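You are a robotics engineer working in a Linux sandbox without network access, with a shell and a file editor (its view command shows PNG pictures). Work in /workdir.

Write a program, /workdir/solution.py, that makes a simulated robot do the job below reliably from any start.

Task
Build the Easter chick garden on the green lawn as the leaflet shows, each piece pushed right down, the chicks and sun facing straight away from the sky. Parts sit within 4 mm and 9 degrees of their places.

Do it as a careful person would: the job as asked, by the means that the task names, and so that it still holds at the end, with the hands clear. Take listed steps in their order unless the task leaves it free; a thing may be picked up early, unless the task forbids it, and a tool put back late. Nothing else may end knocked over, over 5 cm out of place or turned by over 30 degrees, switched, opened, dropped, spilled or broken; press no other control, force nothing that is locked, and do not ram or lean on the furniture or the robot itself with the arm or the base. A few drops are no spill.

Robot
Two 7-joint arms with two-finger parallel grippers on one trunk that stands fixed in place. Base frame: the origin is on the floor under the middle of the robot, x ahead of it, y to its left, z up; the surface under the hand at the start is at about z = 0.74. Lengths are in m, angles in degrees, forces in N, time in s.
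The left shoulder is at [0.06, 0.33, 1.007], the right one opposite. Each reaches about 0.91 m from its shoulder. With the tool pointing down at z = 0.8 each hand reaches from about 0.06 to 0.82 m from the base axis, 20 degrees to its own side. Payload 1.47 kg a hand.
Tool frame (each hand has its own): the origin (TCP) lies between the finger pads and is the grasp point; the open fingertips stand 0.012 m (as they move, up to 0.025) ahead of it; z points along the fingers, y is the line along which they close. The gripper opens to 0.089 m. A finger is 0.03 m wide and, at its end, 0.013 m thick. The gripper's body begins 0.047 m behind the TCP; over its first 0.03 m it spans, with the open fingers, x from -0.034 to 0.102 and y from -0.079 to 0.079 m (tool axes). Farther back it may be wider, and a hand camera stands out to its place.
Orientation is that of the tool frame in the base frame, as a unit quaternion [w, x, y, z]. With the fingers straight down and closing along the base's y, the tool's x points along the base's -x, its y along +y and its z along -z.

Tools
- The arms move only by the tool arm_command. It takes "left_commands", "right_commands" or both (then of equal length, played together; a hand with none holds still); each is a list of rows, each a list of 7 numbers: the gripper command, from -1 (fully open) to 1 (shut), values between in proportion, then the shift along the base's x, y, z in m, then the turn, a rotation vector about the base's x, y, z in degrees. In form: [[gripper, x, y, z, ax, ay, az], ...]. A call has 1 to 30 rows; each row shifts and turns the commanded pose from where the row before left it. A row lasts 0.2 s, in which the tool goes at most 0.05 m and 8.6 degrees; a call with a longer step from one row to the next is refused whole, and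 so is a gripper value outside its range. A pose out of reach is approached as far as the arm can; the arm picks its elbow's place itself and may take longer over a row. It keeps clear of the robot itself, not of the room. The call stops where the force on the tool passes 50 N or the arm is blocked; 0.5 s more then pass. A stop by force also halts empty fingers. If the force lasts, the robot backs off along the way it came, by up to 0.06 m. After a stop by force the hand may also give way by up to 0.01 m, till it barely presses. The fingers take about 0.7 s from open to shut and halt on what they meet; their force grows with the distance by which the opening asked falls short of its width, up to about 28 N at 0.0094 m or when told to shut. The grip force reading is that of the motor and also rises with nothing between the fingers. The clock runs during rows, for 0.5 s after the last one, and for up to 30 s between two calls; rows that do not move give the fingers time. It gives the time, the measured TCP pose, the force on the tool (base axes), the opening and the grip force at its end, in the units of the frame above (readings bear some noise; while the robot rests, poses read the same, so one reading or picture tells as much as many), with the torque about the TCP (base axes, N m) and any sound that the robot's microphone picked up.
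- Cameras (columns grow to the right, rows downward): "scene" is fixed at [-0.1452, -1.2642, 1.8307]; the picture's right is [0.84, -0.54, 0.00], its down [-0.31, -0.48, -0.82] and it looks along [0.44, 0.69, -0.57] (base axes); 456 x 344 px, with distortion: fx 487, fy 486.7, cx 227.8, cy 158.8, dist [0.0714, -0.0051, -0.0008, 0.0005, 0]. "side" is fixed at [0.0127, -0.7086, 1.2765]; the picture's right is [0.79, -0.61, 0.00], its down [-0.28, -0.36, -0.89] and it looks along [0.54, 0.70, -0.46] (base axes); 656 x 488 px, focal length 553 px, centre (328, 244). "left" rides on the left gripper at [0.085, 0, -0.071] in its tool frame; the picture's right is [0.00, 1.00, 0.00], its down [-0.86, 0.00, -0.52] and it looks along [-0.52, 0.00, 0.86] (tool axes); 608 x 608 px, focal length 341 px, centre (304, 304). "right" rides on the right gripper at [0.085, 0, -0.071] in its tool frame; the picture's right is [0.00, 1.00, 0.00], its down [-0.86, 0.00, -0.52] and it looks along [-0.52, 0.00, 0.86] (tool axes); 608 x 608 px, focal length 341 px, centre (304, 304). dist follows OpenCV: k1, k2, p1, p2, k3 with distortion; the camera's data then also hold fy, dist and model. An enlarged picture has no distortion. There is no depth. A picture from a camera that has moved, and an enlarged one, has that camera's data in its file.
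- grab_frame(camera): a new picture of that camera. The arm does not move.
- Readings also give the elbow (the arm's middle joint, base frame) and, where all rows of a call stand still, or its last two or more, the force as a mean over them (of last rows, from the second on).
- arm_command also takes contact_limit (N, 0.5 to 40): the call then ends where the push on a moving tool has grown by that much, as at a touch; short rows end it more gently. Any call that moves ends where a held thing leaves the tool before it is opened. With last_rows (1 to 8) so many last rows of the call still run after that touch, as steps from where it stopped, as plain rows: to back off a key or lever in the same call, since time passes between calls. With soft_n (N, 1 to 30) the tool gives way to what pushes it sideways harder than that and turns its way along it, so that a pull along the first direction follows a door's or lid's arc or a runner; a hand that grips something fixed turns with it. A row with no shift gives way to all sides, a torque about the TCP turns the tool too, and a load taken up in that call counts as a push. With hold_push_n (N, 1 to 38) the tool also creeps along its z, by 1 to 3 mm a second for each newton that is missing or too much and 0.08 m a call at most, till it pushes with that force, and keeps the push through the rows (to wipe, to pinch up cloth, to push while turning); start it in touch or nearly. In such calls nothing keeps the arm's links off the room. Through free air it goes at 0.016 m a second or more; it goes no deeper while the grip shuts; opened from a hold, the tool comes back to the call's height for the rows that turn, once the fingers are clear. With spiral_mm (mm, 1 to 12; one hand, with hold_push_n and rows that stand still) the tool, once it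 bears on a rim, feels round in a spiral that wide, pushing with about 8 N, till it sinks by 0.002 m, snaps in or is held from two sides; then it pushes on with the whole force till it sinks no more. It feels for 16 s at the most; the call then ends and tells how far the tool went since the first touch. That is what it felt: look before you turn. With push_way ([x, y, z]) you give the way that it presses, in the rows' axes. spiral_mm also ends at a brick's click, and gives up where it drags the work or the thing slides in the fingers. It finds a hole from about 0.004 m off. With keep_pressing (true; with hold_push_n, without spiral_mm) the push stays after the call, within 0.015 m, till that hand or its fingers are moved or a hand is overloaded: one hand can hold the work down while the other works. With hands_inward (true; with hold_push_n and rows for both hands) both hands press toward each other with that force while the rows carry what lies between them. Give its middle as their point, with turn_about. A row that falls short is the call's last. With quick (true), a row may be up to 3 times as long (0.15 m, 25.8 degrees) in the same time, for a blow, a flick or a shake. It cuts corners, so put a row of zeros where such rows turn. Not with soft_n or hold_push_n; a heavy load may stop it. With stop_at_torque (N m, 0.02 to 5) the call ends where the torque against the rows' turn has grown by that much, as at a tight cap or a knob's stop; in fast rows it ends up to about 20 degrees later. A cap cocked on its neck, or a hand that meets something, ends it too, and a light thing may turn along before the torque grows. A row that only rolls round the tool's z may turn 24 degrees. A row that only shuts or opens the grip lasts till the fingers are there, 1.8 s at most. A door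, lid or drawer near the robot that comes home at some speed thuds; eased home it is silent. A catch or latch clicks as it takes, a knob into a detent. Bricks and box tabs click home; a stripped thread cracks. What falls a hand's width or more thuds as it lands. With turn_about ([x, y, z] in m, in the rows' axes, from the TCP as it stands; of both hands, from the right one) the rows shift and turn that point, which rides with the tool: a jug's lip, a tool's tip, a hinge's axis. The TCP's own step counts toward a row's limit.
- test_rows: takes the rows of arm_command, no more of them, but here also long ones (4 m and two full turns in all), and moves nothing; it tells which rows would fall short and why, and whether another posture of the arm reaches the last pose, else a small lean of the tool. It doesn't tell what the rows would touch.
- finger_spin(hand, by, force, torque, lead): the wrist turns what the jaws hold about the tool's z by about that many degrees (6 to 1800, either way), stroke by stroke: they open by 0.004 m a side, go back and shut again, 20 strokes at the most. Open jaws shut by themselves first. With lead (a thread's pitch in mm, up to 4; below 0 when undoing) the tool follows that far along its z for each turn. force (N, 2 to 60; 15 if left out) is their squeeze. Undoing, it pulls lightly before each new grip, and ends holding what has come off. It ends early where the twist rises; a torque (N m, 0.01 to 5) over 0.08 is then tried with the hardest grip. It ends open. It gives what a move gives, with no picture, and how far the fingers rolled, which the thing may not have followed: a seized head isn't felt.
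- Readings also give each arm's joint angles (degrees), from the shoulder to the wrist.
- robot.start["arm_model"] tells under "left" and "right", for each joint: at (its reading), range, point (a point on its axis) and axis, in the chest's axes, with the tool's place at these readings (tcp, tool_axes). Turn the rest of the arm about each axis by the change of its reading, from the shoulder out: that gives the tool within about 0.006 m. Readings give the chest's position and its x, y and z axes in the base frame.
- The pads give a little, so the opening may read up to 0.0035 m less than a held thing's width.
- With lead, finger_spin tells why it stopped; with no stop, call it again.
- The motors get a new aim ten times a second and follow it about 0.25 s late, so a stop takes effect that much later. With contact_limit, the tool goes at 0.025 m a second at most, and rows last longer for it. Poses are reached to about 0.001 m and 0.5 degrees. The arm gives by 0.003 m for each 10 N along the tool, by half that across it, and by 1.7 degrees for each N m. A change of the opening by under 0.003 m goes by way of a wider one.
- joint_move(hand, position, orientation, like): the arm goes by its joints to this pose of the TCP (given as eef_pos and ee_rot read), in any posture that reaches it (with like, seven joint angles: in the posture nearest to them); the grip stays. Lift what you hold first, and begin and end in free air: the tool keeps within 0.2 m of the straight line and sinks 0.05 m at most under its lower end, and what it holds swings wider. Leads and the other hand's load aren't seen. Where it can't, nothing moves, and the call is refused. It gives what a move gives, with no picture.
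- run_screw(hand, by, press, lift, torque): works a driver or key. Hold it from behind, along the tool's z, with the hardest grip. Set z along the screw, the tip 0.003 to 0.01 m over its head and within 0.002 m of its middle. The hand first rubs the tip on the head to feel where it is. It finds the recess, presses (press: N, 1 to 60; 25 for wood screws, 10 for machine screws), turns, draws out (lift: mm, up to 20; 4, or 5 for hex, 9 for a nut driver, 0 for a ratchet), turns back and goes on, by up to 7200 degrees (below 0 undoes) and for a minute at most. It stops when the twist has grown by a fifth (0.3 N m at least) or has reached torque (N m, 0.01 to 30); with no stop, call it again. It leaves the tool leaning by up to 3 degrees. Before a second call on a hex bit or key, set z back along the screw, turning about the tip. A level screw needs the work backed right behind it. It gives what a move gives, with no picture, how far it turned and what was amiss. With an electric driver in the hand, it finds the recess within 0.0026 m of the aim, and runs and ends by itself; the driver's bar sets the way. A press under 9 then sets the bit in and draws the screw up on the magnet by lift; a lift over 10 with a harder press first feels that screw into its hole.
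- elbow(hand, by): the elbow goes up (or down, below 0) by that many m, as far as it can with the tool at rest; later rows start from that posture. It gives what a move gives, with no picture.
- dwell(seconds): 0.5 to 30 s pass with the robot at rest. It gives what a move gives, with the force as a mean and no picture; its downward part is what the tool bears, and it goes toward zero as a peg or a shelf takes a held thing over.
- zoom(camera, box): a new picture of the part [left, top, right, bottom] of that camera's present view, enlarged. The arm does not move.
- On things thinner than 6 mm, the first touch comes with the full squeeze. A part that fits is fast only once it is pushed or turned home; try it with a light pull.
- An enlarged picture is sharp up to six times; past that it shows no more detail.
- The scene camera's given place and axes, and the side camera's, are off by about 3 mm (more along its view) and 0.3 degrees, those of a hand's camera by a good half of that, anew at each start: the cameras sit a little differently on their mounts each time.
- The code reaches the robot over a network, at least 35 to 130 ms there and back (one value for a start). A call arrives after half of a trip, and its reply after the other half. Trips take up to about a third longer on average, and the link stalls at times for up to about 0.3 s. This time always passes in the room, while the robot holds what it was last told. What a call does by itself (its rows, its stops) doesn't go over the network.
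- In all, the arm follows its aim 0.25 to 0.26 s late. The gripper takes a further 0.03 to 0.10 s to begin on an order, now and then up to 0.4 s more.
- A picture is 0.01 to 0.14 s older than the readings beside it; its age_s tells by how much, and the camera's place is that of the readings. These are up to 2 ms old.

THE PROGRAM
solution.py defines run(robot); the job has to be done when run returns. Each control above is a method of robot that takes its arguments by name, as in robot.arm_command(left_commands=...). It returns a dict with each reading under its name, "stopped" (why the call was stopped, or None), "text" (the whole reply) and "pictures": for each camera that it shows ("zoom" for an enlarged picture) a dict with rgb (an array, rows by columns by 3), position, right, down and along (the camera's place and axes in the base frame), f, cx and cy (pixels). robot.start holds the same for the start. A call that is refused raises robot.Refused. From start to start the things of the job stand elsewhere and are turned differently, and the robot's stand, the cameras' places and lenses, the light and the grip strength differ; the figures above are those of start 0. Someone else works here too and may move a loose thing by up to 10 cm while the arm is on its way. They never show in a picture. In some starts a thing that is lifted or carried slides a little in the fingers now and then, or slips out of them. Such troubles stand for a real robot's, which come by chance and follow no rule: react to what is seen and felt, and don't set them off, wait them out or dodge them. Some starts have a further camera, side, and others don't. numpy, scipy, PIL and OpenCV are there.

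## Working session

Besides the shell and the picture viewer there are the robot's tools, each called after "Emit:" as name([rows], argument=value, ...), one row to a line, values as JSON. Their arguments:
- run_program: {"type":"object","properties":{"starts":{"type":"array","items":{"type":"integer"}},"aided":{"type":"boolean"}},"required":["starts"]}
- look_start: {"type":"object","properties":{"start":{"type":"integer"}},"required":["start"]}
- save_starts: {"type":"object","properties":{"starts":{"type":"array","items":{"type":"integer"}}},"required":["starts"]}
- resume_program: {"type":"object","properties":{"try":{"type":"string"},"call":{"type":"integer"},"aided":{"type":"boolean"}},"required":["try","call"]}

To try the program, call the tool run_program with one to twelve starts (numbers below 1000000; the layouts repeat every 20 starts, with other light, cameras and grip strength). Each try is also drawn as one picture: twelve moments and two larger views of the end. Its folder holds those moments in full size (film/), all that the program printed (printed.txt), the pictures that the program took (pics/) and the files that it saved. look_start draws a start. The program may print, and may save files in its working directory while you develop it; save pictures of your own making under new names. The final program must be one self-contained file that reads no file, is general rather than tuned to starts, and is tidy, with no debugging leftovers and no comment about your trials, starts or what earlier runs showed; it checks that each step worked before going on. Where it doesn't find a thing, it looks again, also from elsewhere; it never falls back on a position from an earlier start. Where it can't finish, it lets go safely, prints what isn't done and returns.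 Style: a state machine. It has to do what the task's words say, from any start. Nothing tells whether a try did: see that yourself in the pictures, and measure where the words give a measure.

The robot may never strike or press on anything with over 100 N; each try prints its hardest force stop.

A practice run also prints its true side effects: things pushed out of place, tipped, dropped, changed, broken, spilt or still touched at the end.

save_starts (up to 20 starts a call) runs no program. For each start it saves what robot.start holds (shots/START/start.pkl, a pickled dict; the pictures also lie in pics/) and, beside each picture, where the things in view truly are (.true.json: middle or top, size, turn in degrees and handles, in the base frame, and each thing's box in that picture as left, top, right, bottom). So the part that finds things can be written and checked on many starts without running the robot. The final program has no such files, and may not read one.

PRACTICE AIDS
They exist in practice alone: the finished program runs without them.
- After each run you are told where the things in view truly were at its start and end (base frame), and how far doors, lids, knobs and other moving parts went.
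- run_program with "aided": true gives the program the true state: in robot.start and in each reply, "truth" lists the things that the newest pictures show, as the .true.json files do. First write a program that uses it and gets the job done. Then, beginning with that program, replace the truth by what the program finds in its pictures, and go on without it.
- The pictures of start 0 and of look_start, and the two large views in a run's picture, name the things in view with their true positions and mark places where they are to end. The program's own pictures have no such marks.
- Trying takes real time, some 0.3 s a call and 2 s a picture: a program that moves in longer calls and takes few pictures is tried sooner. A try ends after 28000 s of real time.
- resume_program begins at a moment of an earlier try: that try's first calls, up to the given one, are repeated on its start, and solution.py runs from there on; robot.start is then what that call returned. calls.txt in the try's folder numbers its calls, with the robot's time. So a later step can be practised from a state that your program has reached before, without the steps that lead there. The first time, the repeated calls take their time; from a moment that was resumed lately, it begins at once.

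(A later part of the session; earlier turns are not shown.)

```bash
cd /workdir && cat src/p3.py src/p4.py
```

```text
# ---------------------------------------------------------------- seeing

# Hue, how far it may be off, and the least saturation.
HUES = {'red': (2, 12, .55), 'orange': (24, 12, .5), 'raffia': (24, 9, .4), 'wood': (34, 16, .17),
        'gold': (38, 13, .66), 'yellow': (52, 12, .45), 'green': (115, 30, .28),
        'blue': (214, 22, .28), 'purple': (274, 22, .28), 'pink': (338, 20, .22)}


def ramp(values, zero, one):
    return np.clip((values - zero) / (one - zero), 0, 1)


class View:
    """A picture from a hand camera, with the pose that it was taken from."""

    def __init__(self, picture, mount, screens=()):
        self.rgb = picture['rgb']
        self.nominal = shift(*np.array(picture['position']) * 1000)
        self.nominal[:3, :3] = np.array([picture['right'], picture['down'], picture['along']]).T
        self.pose = self.nominal @ mount
        self.focal = picture['f']
        self.centre = np.array([picture['cx'], picture['cy']]) - .5
        self.size = self.rgb.shape[0]
        self.screens = list(screens)
        self.maps, self.blank = {}, np.zeros((self.size, self.size), np.uint8)

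    @property
    def eye(self):
        return self.pose[:3, 3]

    @cached_property
    def hsv(self):
        rgb = cv2.GaussianBlur(self.rgb.astype(np.float32) / 255, (0, 0), .6)
        grey = rgb[(rgb.min(2) > .7 * rgb.max(2)) & (rgb.max(2) > .3)]
        if len(grey) > .05 * self.size ** 2:
            cast = np.median(grey / grey.mean(1, keepdims=True), axis=0)
            rgb = rgb / cast
        return cv2.split(cv2.cvtColor(rgb, cv2.COLOR_RGB2HSV))

    def likeness(self, colour):
        """For each pixel, from 0 to 1, how much it looks like that colour."""
        if colour not in self.maps:
            hue, saturation, value = self.hsv
            if colour in HUES:
                middle, width, least = HUES[colour]
                like = (ramp(abs(wrap(hue - middle)), width + 4, width - 4) * ramp(value, .08, .14)
                        * ramp(saturation, least - .1, least + .1))
            elif colour == 'grey':
                like = ramp(saturation, .35, .25)
            else:
                contrast = value / (cv2.GaussianBlur(value, (0, 0), self.focal / 80) + .01)
                like = (ramp(contrast, 1, .8) if colour == 'dark'
                        else ramp(contrast, 1, 1.15) * ramp(saturation, .4, .25))
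            self.maps[colour] = like.astype(np.float32)
        return self.maps[colour]

    def blank_out(self, things):
        """Leaves what these (solid, pose) cover out of all later votes."""
        for solid, pose in things:
            for corners in solid.parts:
                pixels = self.project(apply(pose, corners)).clip(-1e4, 1e4).astype(np.int32)
                cv2.fillConvexPoly(self.blank, cv2.convexHull(pixels), 1)
        self.blank = cv2.dilate(self.blank, np.ones((5, 5)))

    def merit(self, colour, blur):
        """For each pixel, how far it speaks for or against a thing of that colour being there."""
        if (colour, blur) not in self.maps:
            merit = np.where(self.blank, 0, self.likeness(colour) - .25).astype(np.float32)
            self.maps[colour, blur] = cv2.GaussianBlur(merit, (0, 0), blur * self.focal) if blur else merit
        return self.maps[colour, blur]

    def project(self, points):
        local = (points - self.eye) @ self.pose[:3, :3]
        return self.centre + self.focal * local[..., :2] / np.maximum(local[..., 2:], 1)

    def rays(self, pixels):
        return unit(np.c_[(pixels - self.centre) / self.focal, np.ones(len(pixels))] @ self.pose[:3, :3].T)

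    def on_plane(self, pixels, plane):
        """Where the pixels' rays meet the plane z = 0 of a pose, as x and y of that pose."""
        eye, rays = apply(inv(plane), self.eye), self.rays(pixels) @ plane[:3, :3]
        return (eye - rays * eye[2] / rays[:, 2:])[:, :2]

    def inside(self, pixels):
        return ((pixels > 2) & (pixels < self.size - 3)).all(-1)

    def shows(self, points):
        """Whether the points are in the picture, beside the open fingers and not too far off."""
        pixels = self.project(points)
        across, down = ((pixels - self.centre) / self.focal).T
        return (self.inside(pixels) & (down < np.where(abs(across) < .3, .7, .1))
                & (norm(points - self.eye, axis=-1) < 1.3 * self.focal))

    def read(self, colour, pixels):
        return ndimage.map_coordinates(self.likeness(colour), (pixels[..., 1], pixels[..., 0]), order=1)


def vote(solid, views, poses, floor=-np.inf, blur=0):
    """For each pose of the solid: how far its surface above floor shows the right colours."""
    total, middles = np.zeros(len(poses)), poses[:, :3] @ np.r_[solid.middle, 1]
    for view in views:
        seen = view.shows(middles)
        local = (inv(view.pose)[:3] @ poses[seen]).astype(np.float32)
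        toward_eye = np.einsum('nij,ni->nj', poses[seen, :3, :3], view.eye - middles[seen])
        toward_eye = (toward_eye * 300 ** 2 / norm(toward_eye, axis=1, keepdims=True) ** 3).astype(np.float32)
        for colour in solid.skin.keys() - {PLAIN}:
            points, normals = solid.skin[colour]
            above = np.nonzero(points[:, 2] > floor)[0][:60]
            points = np.c_[points[above], np.ones(len(above))].astype(np.float32)
            x, y, z = (local[:, k] @ points.T for k in range(3))
            scale = view.focal / np.maximum(z, 1)
            column, row = (np.clip(value * scale + float(centre + .5), 0, view.size - 1).astype(np.int32)
                           for value, centre in zip((x, y), view.centre))
            facing = np.maximum(toward_eye @ normals[above].T.astype(np.float32), 0)
            total[seen] += (facing * view.merit(colour, blur)[row, column]).sum(1)
    return total


def best_vote(solid, views, attitudes, offsets, floor=-np.inf):
    """For each offset of the solid: the best vote over the attitudes, and which one got it."""
    votes = np.array([vote(solid, views, moved(attitude, offsets), floor) for attitude in attitudes])
    return votes.max(0), votes.argmax(0)


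def climb(solid, views, poses, spread):
    """Moves each pose by ever smaller random steps to a better vote; gives the poses, the best first."""
    dice, middle = np.random.default_rng(0), np.r_[solid.middle, 1]
    for scale in np.geomspace(1, .12, 12):
        trials = np.repeat(poses, 100, axis=0)
        steps = dice.normal(size=(len(trials), 6)) * dice.random((len(trials), 1)) * spread * scale
        steps[::100] = 0
        middles = trials[:, :3] @ middle + steps[:, :3]
        trials[:, :3, :3] = Rotation.from_rotvec(steps[:, 3:], degrees=True).as_matrix() @ trials[:, :3, :3]
        trials[:, :3, 3] += middles - trials[:, :3] @ middle
        votes = vote(solid, views, trials, blur=.012 if scale > .5 else 0).reshape(-1, 100)
        poses = trials[np.arange(0, len(trials), 100) + votes.argmax(1)]
    return poses[np.argsort(-votes.max(1))]


def outline(solid, pose, view, screens):
    """Points of the solid at which the view should show one of its colours ending.

    Gives the points (solid's frame), the outward directions in the picture and the colours.
    screens are the (solid, pose) of other things, which may hide it.
    """
    pixels_per_mm = view.focal / norm(pose[:3, 3] - view.eye)
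    points, outward, colours = [], [], []
    for colour, corners in zip(solid.colours, solid.parts):
        pixels = view.project(apply(pose, corners))
        hull = cv2.convexHull(pixels.astype(np.float32), returnPoints=False)[:, 0]
        hull = np.r_[hull, hull[0]]
        edges = np.diff(pixels[hull], axis=0)
        along = np.r_[0, np.cumsum(norm(edges, axis=1))]
        marks = np.arange(.5, count := int(np.clip(along[-1] / pixels_per_mm / 1.5, 6, 120))) * along[-1] / count
        points.append(np.stack([np.interp(marks, along, axis) for axis in corners[hull].T], 1))
        outward.append(unit(edges[np.searchsorted(along, marks) - 1]) @ [[0, -1], [1, 0]])
        colours += [colour] * count
    points, outward, colours = np.vstack(points), np.vstack(outward), np.array(colours)
    pixels = view.project(apply(pose, points))
    keep = view.inside(pixels) & (colours != PLAIN)
    screens = [(screen, place) for screen, place in screens
               if ((extent := view.project(apply(place, screen.corners))).min(0) < pixels.max(0) + 9).all()
               and (extent.max(0) > pixels.min(0) - 9).all()]
    for side in (-1, 1):
        rays = view.rays(pixels + side * .7 * pixels_per_mm * outward)
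        reach = solid.cast(pose, view.eye, rays)
        met = np.where(np.isfinite(reach.min(1)), solid.colours[reach.argmin(1)], 'nothing')
        keep &= (met == colours) if side < 0 else (met != colours) & (met != PLAIN)
        for screen, place in screens:
            keep &= screen.cast(place, view.eye, rays).min(1) > norm(apply(pose, points) - view.eye, axis=1)
    return points[keep], outward[keep], colours[keep]


def find_edges(view, pixels, outward, colours, reach):
    """Along each outward line: the pixel where the colour ends, and how clearly it does."""
    steps = np.arange(-reach - 2, reach + 2, .5)
    lines = pixels[:, None] + steps[:, None] * outward[:, None]
    like = np.zeros(lines.shape[:2])
    for colour in set(colours):
        like[colours == colour] = view.read(colour, lines[colours == colour])
    drop = np.maximum(like[:, :-8] + like[:, 2:-6] - like[:, 6:-2] - like[:, 8:], 0) / 2
    steps = steps[4:-4]
    rating = drop * np.exp(-(steps / reach) ** 2 / 2)
    peak = steps[rating.argmax(1)]
    share = drop ** 2 * (abs(steps - peak[:, None]) <= 2) + 1e-9
    return pixels + outward * (share @ steps / share.sum(1))[:, None], drop[np.arange(len(drop)), rating.argmax(1)]


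def fit(solid, guess, views, screens, freedom):
    """Lays the solid's outline on the pictures.

    freedom tells how far each shift and turn of the guess may be off. Gives the pose and the share
    of the outline that the pictures bear out.
    """
    change, freedom = np.zeros(6), np.array(freedom, float)
    for reach in (5, 3, 2, 1.2, 1.2):
        pose, matches = guess @ twist(change), []
        for view in views:
            points, outward, colours = outline(solid, pose, view, screens + view.screens)
            if len(points):
                scale = view.focal / norm(pose[:3, 3] - view.eye)
                edges, clear = find_edges(view, view.project(apply(pose, points)), outward, colours,
                                          max(reach * scale, 2.5))
                matches.append((view, points, outward / scale, edges, clear))
        if sum(len(match[1]) for match in matches) < 12:
            return guess, 0
        clear = np.concatenate([match[4] for match in matches])

        def misses(x):
            return np.concatenate([((view.project(apply(guess @ twist(x), points)) - edges) * outward).sum(1)
                                   for view, points, outward, edges, _ in matches])

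        slopes = np.array([misses(change + 1e-3 * e) - misses(change) for e in np.eye(6)]).T / 1e-3
        for _ in range(6):
            miss = misses(change)
            weight = ramp(clear, .15, .6) / (1 + (miss / (.3 * reach)) ** 2)
            change = change - np.linalg.solve((slopes.T * weight) @ slopes + np.diag(freedom ** -2.),
                                              slopes.T @ (weight * miss) + change / freedom ** 2)
    return guess @ twist(change), np.sum((clear > .25) & (abs(misses(change)) < 1)) / (len(clear) + 20)


def holes_in(view):
    """The middles of the small round dark spots that green surrounds."""
    brightness = view.rgb[..., 1].astype(float)
    green = view.likeness('green') > .5
    if green.sum() < 1000:
        return np.zeros((0, 2))
    green &= brightness > .55 * np.median(brightness[green])
    spots = []
    for x, y, w, h, area in cv2.connectedComponentsWithStats((~green).astype(np.uint8))[2][1:]:
        if (area >= max(10, .55 * w * h) and max(w, h) <= min(2 * min(w, h), .05 * view.focal)
                and view.inside(np.array([(x - 1, y - 1), (x + w + 1, y + h + 1)])).all()):
            patch = brightness[y - 3:y + h + 3, x - 3:x + w + 3]
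            darkness = ramp(patch / np.median(np.r_[patch[0], patch[-1]]), .85, .4)
            if darkness.sum() > 8:
                spots.append(np.array(ndimage.center_of_mass(darkness))[::-1] + (x - 3, y - 3))
    return np.array(spots).reshape(-1, 2)


def match_lawn(view):
    """The lawn's rough pose from the pattern of its holes, or None."""
    level = TABLE_HEIGHT + LAWN_HEIGHT
    spots = view.on_plane(holes_in(view), shift(z=level)) @ (1, 1j)
    pattern = HOLES[:, :2] @ (1, 1j)
    best, lawn = 7.5, None
    for (a, b), (p, q) in itertools.product(itertools.combinations(spots, 2), itertools.permutations(pattern, 2)):
        factor = (b - a) / (q - p)
        if abs(abs(factor) - 1) < .15:
            rating = ramp(abs((a + factor * (pattern - p))[:, None] - spots).min(1), 5, 2).sum()
            if rating > best:
                middle = np.array([(a - factor * p).real, (a - factor * p).imag, level])
                best = rating
                lawn = shift(*view.eye + (middle - view.eye) / abs(factor)) @ turn('z', np.angle(factor, deg=True))
    return lawn


def calibrate(views, lawn):
    """From one hand's views of the holes: the lawn's pose, the camera's true mount and the misfit."""
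    sightings = []
    for view in views:
        pixels = holes_in(view)
        gaps = norm(view.on_plane(pixels, lawn)[:, None] - HOLES[:, :2], axis=2)
        near = gaps.min(1) < 12
        sightings.append((view, pixels[near], HOLES[gaps.argmin(1)[near], :2]))

    def misses(x):
        for view in views:
            view.pose = view.nominal @ twist(x[6:])
        return np.concatenate([(view.on_plane(pixels, lawn @ twist(x)) - holes).ravel()
                               for view, pixels, holes in sightings] + [.02 * x[6:]])

    x = least_squares(misses, np.zeros(12), loss='soft_l1', f_scale=.1).x
    enough = sum(len(pixels) >= 4 for _, pixels, _ in sightings) >= 3
    return lawn @ twist(x), twist(x[6:]), np.median(abs(misses(x))) if enough else np.inf


# ---------------------------------------------------------------- finding pieces

TABLE = np.arange(260, 830, 4.), np.arange(-560, 560, 4.)   # where the arms can get at things
GROUND = Solid([(PLAIN, grid((-400, 400), (-400, 400), (-40, 0)))])
SEEN, SURE = .2, .3                                         # shares of an outline that pictures bear out


@dataclass(eq=False)
class Piece:
    kind: Kind
    pose: np.ndarray
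    support: float = 0          # below SEEN, it has to be looked for
    home: np.ndarray = None     # where it stood on its tray

    @property
    def points(self):
        return apply(self.pose, self.kind.solid.cloud)

    @property
    def middle(self):
        return apply(self.pose, self.kind.solid.middle)

    @property
    def standing(self):
        return lean_of(self.pose) < 15

    def overlaps(self, other):
        return cKDTree(self.points).query(other.points)[0].min() < 3


def match(kind, guess, views, others, freedom):
    """The piece as the views show it near the guess, where the others may hide parts of it."""
    screens = [(other.kind.solid, other.pose) for other in others if other.support >= SEEN]
    if lean_of(guess) < 15:
        screens.append((GROUND, guess))
    freedom = *freedom[:5], freedom[5] if kind.period else .1
    return Piece(kind, *fit(kind.solid, guess, views, screens, freedom))


def yaws(kind, half=180):
    """Turns about z, fine enough for a vote."""
    if not kind.period:
        return [np.eye(4)]
    step = np.clip(200 / kind.solid.high[0], 2, 10)
    return [turn('z', angle) for angle in span(min(half, kind.period / 2), step)]


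def locate(kind, guess, views, others):
    """The piece that stands about where it was guessed."""
    views = [view for view in views if view.shows(apply(guess, kind.core))]
    attitudes = [guess @ yaw for yaw in yaws(kind, 10 if kind.flat else 180)]
    offsets = grid(span(max(6, .4 * kind.solid.high[0]), 1.5), span(6, 1.5), [0]) @ guess[:3, :3].T
    votes, which = best_vote(kind.solid, views, attitudes, offsets, floor=0)
    guess = shift(*offsets[votes.argmax()]) @ attitudes[which[votes.argmax()]]
    return match(kind, guess, views, others, (5, 5, 2, 1, 1, 10))


def show_colour(colour, points, views, blot):
    """Whether at least two of the views, and most that see them, show the colour near the points."""
    shown, seen = np.zeros(len(points)), np.zeros(len(points))
    for view in views:
        inside = view.shows(points)
        near = cv2.dilate(view.likeness(colour), np.ones((int(view.focal * blot) + 1,) * 2))
        shown[inside] += near[tuple(view.project(points[inside]).astype(int).T[::-1])] > .5
        seen += inside
    return (shown >= 2) & (shown >= .6 * seen)


def search(kind, views, level, others, count):
    """Up to count pieces of a kind that stand at that level, besides the others."""
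    cells = grid(*TABLE, [level])
    likely = show_colour(kind.colour, cells + kind.grips[0].point, views, .017)
    attitudes = yaws(kind)
    votes, which = np.zeros(len(cells)), np.zeros(len(cells), int)
    votes[likely], which[likely] = best_vote(kind.solid, views, attitudes, cells[likely], floor=0)
    peaks = votes - .7 * ndimage.gaussian_filter(votes.clip(0).reshape(len(TABLE[0]), -1), 4).ravel()
    cells, which, peaks = cells[votes > 2], which[votes > 2], peaks[votes > 2]
    found = []
    for _ in range(count):
        left, candidates = peaks.copy(), []
        for other in others + found:
            left[cKDTree(other.points[:, :2]).query(cells[:, :2])[0] < 8] = 0
        while len(candidates) < 5 and left.max(initial=0) > 0:
            best = left.argmax()
            left[norm(cells - cells[best], axis=1) < 15] = 0
            candidates.append(locate(kind, shift(*cells[best]) @ attitudes[which[best]], views, others + found))
        candidates = [piece for piece in candidates
                      if piece.support > SURE and not any(piece.overlaps(other) for other in others + found)]
        if not candidates:
            break
        found.append(max(candidates, key=lambda piece: piece.support))
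        found[-1].home = found[-1].pose
    return found


def seek(piece, reach, views, others, relief):
    """The best match for a piece within reach of where it was last known, in whatever attitude."""
    kind, solid, dice = piece.kind, piece.kind.solid, np.random.default_rng(0)
    cells = grid(piece.middle[0] + span(reach, 5), piece.middle[1] + span(reach, 5), np.arange(2, 110, 6))
    cells[:, 2] += relief.under(cells)
    promise = np.zeros(len(cells))
    for view in views:
        view.blank_out([(other.kind.solid, other.pose) for other in others if other.support >= SEEN] + view.screens)
        inside = view.shows(cells)
        promise[inside] += view.merit(kind.colour, .015)[tuple(view.project(cells[inside]).astype(int).T[::-1])]
    chance = promise.clip(1e-6) ** 3
    poses = moved(np.eye(4), cells[dice.choice(len(cells), 40000, p=chance / chance.sum())])
    poses[:, :3, :3] = Rotation.random(len(poses), random_state=0).as_matrix()
    poses = poses @ shift(*-kind.core)
    poses = distinct(kind, poses[np.argsort(-vote(solid, views, poses, blur=.012))], 60, 20)
    poses = distinct(kind, climb(solid, views, poses, (12, 12, 12, 30, 30, 30)), 6, 8)
    upended = poses[:2] @ shift(*solid.middle) @ turn('x', 180) @ shift(*-solid.middle)
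    found = [match(kind, pose, views, others, (5, 5, 5, 10, 10, 10)) for pose in (*poses, *upended, piece.pose)]
    log('      seek', kind.name, [(*p.middle.round().astype(int).tolist(), round(lean_of(p.pose)), round(float(p.support), 2)) for p in found])
    return max(found, key=lambda piece: piece.support)


def distinct(kind, poses, count, apart):
    """The first poses that differ from each other."""
    high = kind.solid.high * (1, 0, 1) if kind.period else kind.solid.high * (0, 0, 1)
    marks = poses[:, :3] @ np.c_[[high, kind.solid.low * (0, 1 if kind.period else 0, 1)], [1, 1]].T
    left, chosen = np.ones(len(poses), bool), []
    while len(chosen) < count and left.any():
        chosen.append(left.argmax())
        left &= norm(marks - marks[chosen[-1]], axis=1).max(1) > apart
    return poses[chosen]


class Relief:
    """The heights of the table, the trays and the lawn."""

    def __init__(self, lawn, views, pieces):
        table, shape = lawn[2, 3] - LAWN_HEIGHT, (len(TABLE[0]), -1)
        self.cells = grid(*TABLE, [table + TRAY_HEIGHT])
        covered = self.near(np.vstack([piece.points for piece in pieces]), 9).reshape(shape)
        grey = show_colour('grey', self.cells, views, 0).reshape(shape)
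        patches = ndimage.label(ndimage.binary_fill_holes(ndimage.median_filter(covered | grey, 5)))[0]
        trays = np.isin(patches, patches[covered]) & (patches > 0)
        on_lawn = (abs(apply(inv(lawn), self.cells)[:, :2]) < LAWN_SIZE / 2).all(1).reshape(shape)
        self.heights = table + np.where(on_lawn, LAWN_HEIGHT, TRAY_HEIGHT * trays)

    def near(self, points, reach):
        return cKDTree(points[:, :2]).query(self.cells[:, :2], distance_upper_bound=reach)[0] < reach

    def under(self, points):
        return self.heights[tuple(np.clip((points[..., k] - TABLE[k][0]) / 4 + .5, 0, len(TABLE[k]) - 1).astype(int)
                                  for k in (0, 1))]

    def open_spot(self, obstacles, toward):
        """A place on a tray or the lawn with much room around it, not far from toward."""
        level = ndimage.minimum_filter(self.heights, 3) == ndimage.maximum_filter(self.heights, 3)
        free = level & (self.heights > self.heights.min()) & ~self.near(obstacles, 5).reshape(level.shape)
        room = 4 * ndimage.distance_transform_edt(free).ravel()
        best = np.argmax(room - norm(self.cells[:, :2] - toward[:2], axis=1) / 10)
        return np.r_[self.cells[best, :2], self.heights.ravel()[best]]
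```

```bash
cd /workdir && cat src/p5.py src/p6.py
```

```text
# ---------------------------------------------------------------- the arms

DOWN = turn('y', 180)
SHOULDER = np.array([60, 330, 1007])
STATION = 520                            # how far ahead the hands meet and show each other things
STANDOFF = 45                            # how far the empty hand comes and goes along its fingers
OPEN_TO_LEAVE = 12                       # added to the piece's width
STILL = np.zeros(6)

Hold = namedtuple('Hold', 'kind grip pose')   # a held piece, with its pose in the tool frame


class Setback(Exception):
    """A step did not go as it should."""


def tool_pose(place, heading, pitch=0):
    """Fingers down, then swung by pitch toward the heading; the camera is on the far side from it."""
    return shift(*place) @ turn('z', heading) @ turn('y', -pitch) @ DOWN


class Link:
    """The robot, and its latest readings."""

    def __init__(self, robot):
        self.robot, self.readings = robot, robot.start


class Arm:
    def __init__(self, link, name):
        self.link, self.name = link, name
        self.side = 1 if name == 'left' else -1
        self.shoulder = SHOULDER * (1, self.side, 1)
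        self.command = -1.
        self.camera = View(link.readings['pictures'][name], np.eye(4))
        self.lens = inv(self.pose) @ self.camera.nominal
        self.mount = np.eye(4)                                # how the camera really sits
        self.lawn = shift(z=TABLE_HEIGHT + LAWN_HEIGHT + 5)   # the lawn's pose as this arm measures it
        self.hold = None

    # ---- readings and reach

    def reading(self, key):
        return self.link.readings[f'{self.name}_{key}']

    @property
    def pose(self):
        w, x, y, z = self.reading('ee_rot')
        pose = shift(*np.array(self.reading('eef_pos')) * 1000)
        pose[:3, :3] = Rotation.from_quat((x, y, z, w)).as_matrix()
        return pose

    @property
    def gap(self):
        return self.reading('finger_gap') * 1000

    @property
    def shape(self):
        return hand_solid(round(self.gap)), self.pose

    @property
    def ceiling(self):
        """The height above which nothing is in the way."""
        return self.lawn[2, 3] + SUN.solid.high[2] + 16

    @property
    def heading(self):
        """The tool's heading, counted in the turn that the wrist is in."""
        rough = self.bearing(self.pose) + self.side * (self.reading('joint angles')[6] + 185)
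        return rough + wrap(yaw_of(self.pose @ DOWN) - rough)

    def bearing(self, pose):
        x, y, _ = pose[:3, 3] - self.shoulder
        return np.degrees(np.arctan2(y, x))

    def winding(self, pose):
        """How far the wrist is wound at a pose, from 0 to 360 between its stops."""
        return self.side * (yaw_of(pose @ DOWN) - self.bearing(pose)) % 360

    def unwound(self, pose, near):
        """The pose's heading, counted in a turn that the wrist can reach."""
        windings = self.winding(pose) + np.array([-360, 0, 360])
        headings = self.bearing(pose) + self.side * windings[(windings >= -25) & (windings <= 365)]
        return min(headings, key=lambda heading: abs(heading - near))

    def strain(self, pose):
        """0 for an easy pose, rising toward the end of the reach and the wrist's stops."""
        to_shoulder, lean = apply(inv(pose), self.shoulder) + (0, 0, 247), lean_of(pose @ DOWN)
        stretch = np.hypot(to_shoulder[2], norm(to_shoulder[:2]) - 76)
        near_stop = ramp(abs(wrap(self.winding(pose) + 5)), 25 + lean, 5) * (3 + lean / 5)
        return np.inf if stretch > 635 else 10 * ramp(stretch, 590, 635) + near_stop

    def raised(self, pose, hold=None):
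        """The pose, lifted if need be till the hand and what it holds are above the ceiling."""
        hold = hold or self.hold
        corners = np.vstack([hand_corners(30)] + ([apply(hold.pose, hold.kind.solid.corners)] if hold else []))
        return shift(z=max(0, self.ceiling - apply(pose, corners)[:, 2].min())) @ pose

    # ---- moving

    def send(self, rows, **limits):
        """Plays the rows; tells whether they ended at a touch."""
        rows = [[self.command, *map(float, np.r_[row[:3] / 1000, row[3:]])] for row in np.array(rows, float)]
        for start in range(0, len(rows), 30):
            self.link.readings = self.link.robot.arm_command(
                **{self.name + '_commands': rows[start:start + 30]}, **limits)
            stopped = self.link.readings['stopped']
            if self.hold and not self.grips(self.hold):
                raise Setback('the piece has left the fingers')
            if stopped and 'changed' in stopped and limits:
                return True
            if stopped:
                raise Setback(f'the {self.name} arm stopped: {stopped}')
        return False

    def rows(self, poses, step, pause):
        start, heading, rows = self.pose, self.heading, []
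        for end in poses:
            new_heading = self.unwound(end, heading)
            lean, new_lean = (rotvec(turn('z', -h) @ p @ DOWN) for h, p in ((heading, start), (new_heading, end)))
            way, angle = end[:3, 3] - start[:3, 3], abs(new_heading - heading) + norm(new_lean - lean)
            count = int(np.ceil(max(norm(way) / step, angle / min(8, step / 2), 1e-3)))
            turns = [turn('z', heading + share * (new_heading - heading)) @ spin(lean + share * (new_lean - lean))
                     for share in np.linspace(0, 1, count + 1)]
            rows += [np.r_[way / count, rotvec(b @ a.T)] for a, b in zip(turns, turns[1:])]
            rows += [STILL] * (pause if count > 1 else 0)
            start, heading = end, new_heading
        return rows

    def is_at(self, pose):
        miss = inv(pose) @ self.pose
        return norm(miss[:3, 3]) < 8 and norm(rotvec(miss)) < 4

    def move(self, *poses, step=45, still=1, exact=True):
        """Through free air, by way of the poses."""
        for way in (poses, poses[-1:]):
            self.send(self.rows(way, step, 1) + [STILL] * still)
            if self.is_at(poses[-1]):
                return
            log('short', self.name, poses[-1][:3, 3], (inv(poses[-1]) @ self.pose)[:3, 3], rotvec(inv(poses[-1]) @ self.pose), self.reading('joint angles'))
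        if exact:
            raise Setback(f'the {self.name} arm fell short')

    def travel(self, goal, **how):
        """Up, across above everything, and down to the goal."""
        self.move(self.raised(self.pose), self.raised(goal), goal, **how)

    def feel(self, *poses, step, limit):
        """Slowly by way of the poses; tells whether it stopped at a touch."""
        return self.send(self.rows(poses, step, 0), contact_limit=limit)

    def settle(self, pose, point, tolerance):
        """Works a point (tool frame) closer to where the pose has it, within a tolerance for each axis."""
        for _ in range(4):
            miss = apply(pose, point) - apply(self.pose, point)
            askew = rotvec(pose @ inv(self.pose))
            if (abs(miss @ pose[:3, :3]) < tolerance).all() and norm(askew) < .8:
                break
            if norm(askew) >= .8:
                self.send([np.r_[pose[:3, 3] - self.pose[:3, 3], askew], STILL])
            else:
                self.send([np.r_[.8 * miss, 0, 0, 0], STILL])

    def park(self):
        self.set_opening(89)
        pose = tool_pose((400, 380 * self.side, self.ceiling + 110), 60 * self.side)
        if not self.is_at(pose):
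            self.travel(pose)

    def take_post(self):
        """Goes where the camera looks level across the table, at the other hand's work."""
        self.set_opening(89)
        pose = self.viewpoint(np.array([STATION, 0, self.ceiling + 15]), 270 * self.side, 0, 420)
        if not self.is_at(pose):
            self.travel(pose)

    # ---- gripping

    def set_opening(self, width):
        self.command = float(np.clip(1 - width / 44.5, -1, 1))

    def grips(self, hold):
        return self.gap > min(.5 * hold.grip.width, 4)

    def take(self, hold):
        """Shuts the fingers on a piece whose pose in the tool frame the hold gives."""
        self.set_opening(0)
        self.send([STILL])
        self.send([STILL])
        log('gap', self.gap, 'force', self.reading('ft_force'))
        if not self.grips(hold) or self.gap > hold.grip.width + 8:
            raise Setback('the fingers did not close on the piece as they should')
        pose, (point, axis, width) = hold.pose, hold.grip
        if width < THIN:
            pose = swing(pose, point, axis, (0, np.sign(pose[1, :3] @ axis), 0))
        self.hold = hold._replace(pose=shift(y=-apply(pose, point)[1]) @ pose)

    def let_go(self):
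        """Opens by degrees, so that the piece comes to rest between the pads, and backs away."""
        width, self.hold = self.gap, None
        for extra in (2, OPEN_TO_LEAVE):
            self.set_opening(width + extra)
            self.send([STILL] * 3)
        self.move(self.pose @ shift(z=-STANDOFF), step=10, still=0)

    # ---- looking

    def viewpoint(self, target, heading, elevation, distance):
        """The pose from which the camera looks past the fingers at the target."""
        pose = tool_pose((0, 0, 0), heading, 70 - elevation)
        ahead = self.lens[:3, 3] + distance * turn('y', -20)[:3, 2]
        return shift(*target - apply(pose, ahead)) @ pose

    def look(self, target=None, radius=None):
        """A picture; with a radius, an enlarged one of that much around the target."""
        if radius is None:
            picture = self.link.robot.grab_frame(camera=self.name)['pictures'][self.name]
        else:
            camera = self.camera
            camera.pose = self.pose @ self.lens @ self.mount
            half = int(np.clip(radius * camera.focal / norm(target - camera.eye), 51, camera.size // 2))
            x, y = np.clip(camera.project(target), half, camera.size - half).astype(int).tolist()
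            picture = self.link.robot.zoom(
                camera=self.name, box=[x - half, y - half, x + half, y + half])['pictures']['zoom']
        return View(picture, self.mount, [self.shape])

    def look_from(self, target, angles, distance, radius=None):
        """Pictures of the target from each (heading toward the arm's own side, elevation) within reach."""
        views = []
        self.set_opening(89)
        for heading, elevation in angles:
            pose = self.raised(self.viewpoint(target, heading * self.side, elevation, distance))
            if self.strain(pose) < np.inf:
                self.travel(pose, still=3, exact=False)
                views.append(self.look(target, radius))
        return views

    def look_round(self, target, radius):
        return self.look_from(target, ((15, 55), (100, 55), (190, 70), (280, 55)), 270, radius)

    def look_over(self, middle):
        """Pictures of the lawn, whose middle is given, and of the tray on the arm's side."""
        views = self.look_from(middle, ((10, 40), (180, 70), (270, 55)), 310)
        views += self.look_from(middle + (35, 335 * self.side, 10), ((180, 70), (90, 55), (20, 65)), 330)
        self.park()
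        return views


# ---------------------------------------------------------------- planning

PITCHES = 0, 15, -15, 25, -25, 35, -35, 45, -45, 55, -55
GRASP_DEPTH = 14                         # how far ahead of the tool's origin a grip's point comes to lie
OFF_CENTRE = (0, 0), (8, 0), (-8, 0), (0, 5)   # how far to the side and short of that it may lie
OPEN_TO_RECEIVE = 30
LIFT, HOVER = 28, 44                     # a piece rises straight by the first, and may swerve by the second

Grasp = namedtuple('Grasp', 'cost hold opening grounded')   # grounded: the fingertips go down to the surface


def way_out(pose):
    """Offsets along which the empty hand leaves a pose: back along its fingers, then up."""
    back = -STANDOFF * pose[:3, 2]
    return [share * back for share in (0, .5, 1)] + [back + (0, 0, rise) for rise in (30, 70)]


def clearance(pose, gap, points, offsets=((0, 0, 0),)):
    """How near the gripper comes to the points at the pose, shifted by any of the offsets."""
    distance = norm(points[:, :2] - pose[:2, 3], axis=1)
    points = points[distance < np.where(np.arange(len(points)) % 5, 70, 300)]
    local = apply(inv(pose), np.vstack([points - offset for offset in offsets])).T.astype(np.float32)
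    boxes = hand_boxes(gap)[..., None].astype(np.float32)
    outside = np.maximum(boxes[:, 0] - local, local - boxes[:, 1]).clip(0)
    return np.sqrt((outside ** 2).sum(1).min(initial=1e4))


def grasps(piece, grips, relief=None):
    """The ways to close on a piece that leave the pads enough of it above the ground."""
    for grip, sign in itertools.product(grips, (1, -1)):
        point, axis = apply(piece.pose, grip.point), piece.pose[:3, :3] @ grip.axis
        if abs(axis[2]) > .8:
            continue
        by_edges = piece.kind.flat and grip.width > THIN
        closing = sign * (unit(axis * (1, 1, 0)) if by_edges else axis)
        ahead = unit(closing * closing[2] - (0, 0, 1))
        frame = shift(*point)
        frame[:3, :3] = np.c_[np.cross(closing, ahead), closing, ahead]
        for pitch, (aside, short) in itertools.product(PITCHES, OFF_CENTRE[:1 if piece.standing else None]):
            pose = frame @ turn('y', pitch) @ shift(aside, 0, -GRASP_DEPTH - short)
            pads = apply(pose, hand_corners(grip.width)[:16])
            rise = max(0, (relief.under(pads) - pads[:, 2]).max()) if relief else 0
            pose = shift(z=rise) @ pose
            x, _, z = apply(inv(pose), point + np.outer((-.5, .5), axis) * grip.width).T
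            bite = min(fingertip(grip.width) - z.max(), 16 - abs(x).max(), 11)
            if bite > .5:
                yield Grasp((11 - bite) ** 2 / 5 + abs(aside) / 8, Hold(piece.kind, grip, inv(pose) @ piece.pose),
                            grip.width + (10 if by_edges else 16), rise > 0)


def fits_hand(piece, grasp):
    """Whether the hand gets to the grasp, and shuts, without meeting other parts of the piece."""
    pose = piece.pose @ inv(grasp.hold.pose)
    return (clearance(pose, grasp.hold.grip.width + 4, piece.points) > .2
            and clearance(pose, grasp.opening, piece.points, way_out(pose)) > 3)


class Planner:
    """Rates the ways to take a place's piece and to get it there. Lower costs are better."""

    def __init__(self, arms, place, others, relief):
        self.arms, self.place, self.relief, self.costs = arms, place, relief, {}
        self.obstacles = np.vstack([piece.points for piece in others if piece.support >= SEEN] + [np.zeros((1, 3))])

    def cost(self, arm, pose, gap, hold):
        """How awkward it is for an arm to come to a pose and leave it again."""
        key = arm.name, gap, (pose.round(2) + 0).tobytes()
        if key not in self.costs:
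            self.costs[key] = self.rate(arm, pose, gap, hold)
        return self.costs[key]

    def rate(self, arm, pose, gap, hold):
        lean = lean_of(pose @ DOWN)
        if lean > 62 or (strain := arm.strain(pose) + arm.strain(arm.raised(pose, hold))) == np.inf:
            return np.inf
        hand = hand_solid(gap, 13).cloud
        points = apply(pose, hand)
        under = (points[:, 2] - self.relief.under(points) - .08 * (fingertip(gap) - 30 - hand[:, 2]).clip(0)).min()
        if under < -2:
            return np.inf
        room = clearance(pose, gap, self.obstacles, way_out(pose))
        if room < .5 or (room := min(room, self.ascent(pose, hold)[0])) < .5:
            return np.inf
        toward_leaflet = (apply(inv(arm.lawn), points) @ (0, 1, -.3)).max() - 245
        return (strain + lean / 16 + (max(0, lean - 35) / 8) ** 2 + max(0, 14 - room) ** 2 / 4
                + 30 * ramp(room, 4, 0) + np.clip(6 - under, 0, 5) ** 2 + (max(0, toward_leaflet) / 10) ** 2)

    def ascent(self, pose, hold):
        """The loaded hand's roomiest way up from a pose, as (its room, the offset at which it hovers)."""
        best = -1, None
        for swerve in [(0, 0)] + ([] if hold.kind.flat else [12 * turn('z', a)[:2, 0] for a in range(0, 360, 45)]):
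            offsets = [(0, 0, LIFT / 2), (0, 0, LIFT)] + [(*swerve, HOVER + rise) for rise in (0, 16, 36)]
            best = max(best, (clearance(pose, hold.grip.width, self.obstacles, offsets) - any(swerve), offsets[2]),
                       key=first)
            if best[0] > 9:
                break
        return best

    def seating(self, arm, hold, seat, period, heading):
        """The easiest of a seat's equal turns for a held piece, as (cost, the piece's pose)."""
        options = []
        for angle in range(0, 360, period or 15):
            target = seat @ turn('z', angle)
            pose = shift(z=1) @ target @ inv(hold.pose)
            cost = self.cost(arm, pose, hold.grip.width + OPEN_TO_LEAVE, hold)
            options.append((cost + (cost < np.inf and abs(arm.unwound(pose, heading) - heading) / 60), target))
        return min(options, key=first)

    def placing(self, arm, hold, heading):
        return self.seating(arm, hold, arm.lawn @ self.place.pose, hold.kind.period, heading)

    def parking(self, arm, hold, heading):
        """Back in its tray, turned as it may be, a piece can be taken afresh."""
        home, kind = self.place.piece.home, hold.kind
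        if home is None:
            return np.inf, None
        cost, target = self.seating(arm, hold, upright(home, (0, 0, 0)), 180 if kind.flat else 0, heading)
        return cost + 45, target

    def passing(self, giver, hold):
        """A hand-over, as (cost, (the giver's pose, the taker's hold))."""
        taker, piece = self.arms[giver is self.arms[0]], Piece(hold.kind, np.eye(4))
        hand = apply(inv(hold.pose), hand_solid(hold.grip.width, 13).cloud)
        takes, options = [], [(np.inf, None)]
        for grasp in grasps(piece, [grip for grip in hold.kind.spare_grips if grip.width < THIN]):
            pose = inv(grasp.hold.pose)
            cost = self.placing(taker, grasp.hold, 180 * taker.side)[0]
            if (cost < np.inf and (room := clearance(pose, OPEN_TO_RECEIVE, hand, way_out(pose)[:3])) > 5
                    and fits_hand(piece, grasp)):
                takes.append((cost + max(0, 20 - room) ** 2 / 10, grasp.hold))
        for (cost, taken), lean, roll in itertools.product(
                sorted(takes, key=first)[:4], (35, 45, 55), range(0, 360, 15)):
            give = (shift(STATION, 0, giver.ceiling) @ turn('x', -lean * giver.side) @ DOWN @ turn('z', roll)
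                    @ shift(*-apply(hold.pose, hold.kind.solid.middle)))
            between = hold.pose @ inv(taken.pose)
            give = shift(z=15) @ taker.raised(giver.raised(give, hold) @ between, taken) @ inv(between)
            askew = norm((give @ between)[:3, 2] - unit(np.array([0, giver.side, -1])))
            options.append((35 + cost + 40 * askew ** 2 + giver.strain(give) + taker.strain(give @ between),
                            (give, taken)))
        return min(options, key=first)

    def laying(self, arm, hold):
        """The tool's pose that sets a held piece down in the open, well upright, its top toward the robot."""
        spot, options = self.relief.open_spot(self.obstacles, np.array([STATION, 150 * arm.side])), []
        for heading, pitch in itertools.product(range(0, 360, 30), PITCHES):
            pose = tool_pose((0, 0, 0), heading, pitch)
            points, up = apply(pose @ hold.pose, hold.kind.solid.corners), (pose @ hold.pose)[:3, 2]
            lowest = min(points[:, 2].min(), apply(pose, hand_corners(hold.grip.width)[:16])[:, 2].min())
            pose = shift(*spot - np.r_[points.mean(0)[:2], lowest]) @ pose
            cost = self.cost(arm, shift(z=3) @ pose, hold.grip.width + OPEN_TO_LEAVE, hold)
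            tilt = 0 if hold.kind.flat else max(50, lean_of(pose @ hold.pose))
            options.append((min(cost, 1000 + abs(pitch)) + 20 * up[0] + tilt, pose))
        return min(options, key=first)[1]

    def picking(self, arm, limit=np.inf):
        """The best grasp on the piece where it is, counting what has to follow; as (cost, grasp)."""
        piece, options, best = self.place.piece, [], (limit, None)
        for grasp in grasps(piece, piece.kind.grips if piece.standing else piece.kind.spare_grips, self.relief):
            pose = piece.pose @ inv(grasp.hold.pose)
            options.append((grasp.cost + lean_of(pose @ DOWN) / 16, grasp, pose))
        for least, grasp, pose in sorted(options, key=first):
            if least >= best[0]:
                break
            heading = arm.unwound(pose, 90 * arm.side)
            cost = grasp.cost + self.cost(arm, pose, grasp.opening, grasp.hold) + abs(heading - 90 * arm.side) / 200
            if cost >= best[0] or not fits_hand(piece, grasp):
                continue
            onward = self.placing(arm, grasp.hold, heading)[0]
            if not piece.standing and onward > 45 and cost + 35 < best[0]:
                onward = min(onward, self.parking(arm, grasp.hold, heading)[0], self.passing(arm, grasp.hold)[0],
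                             150 + max(45, lean_of(DOWN @ grasp.hold.pose)) / 2)
            if cost + onward < best[0]:
                best = cost + onward, grasp
        return best
```

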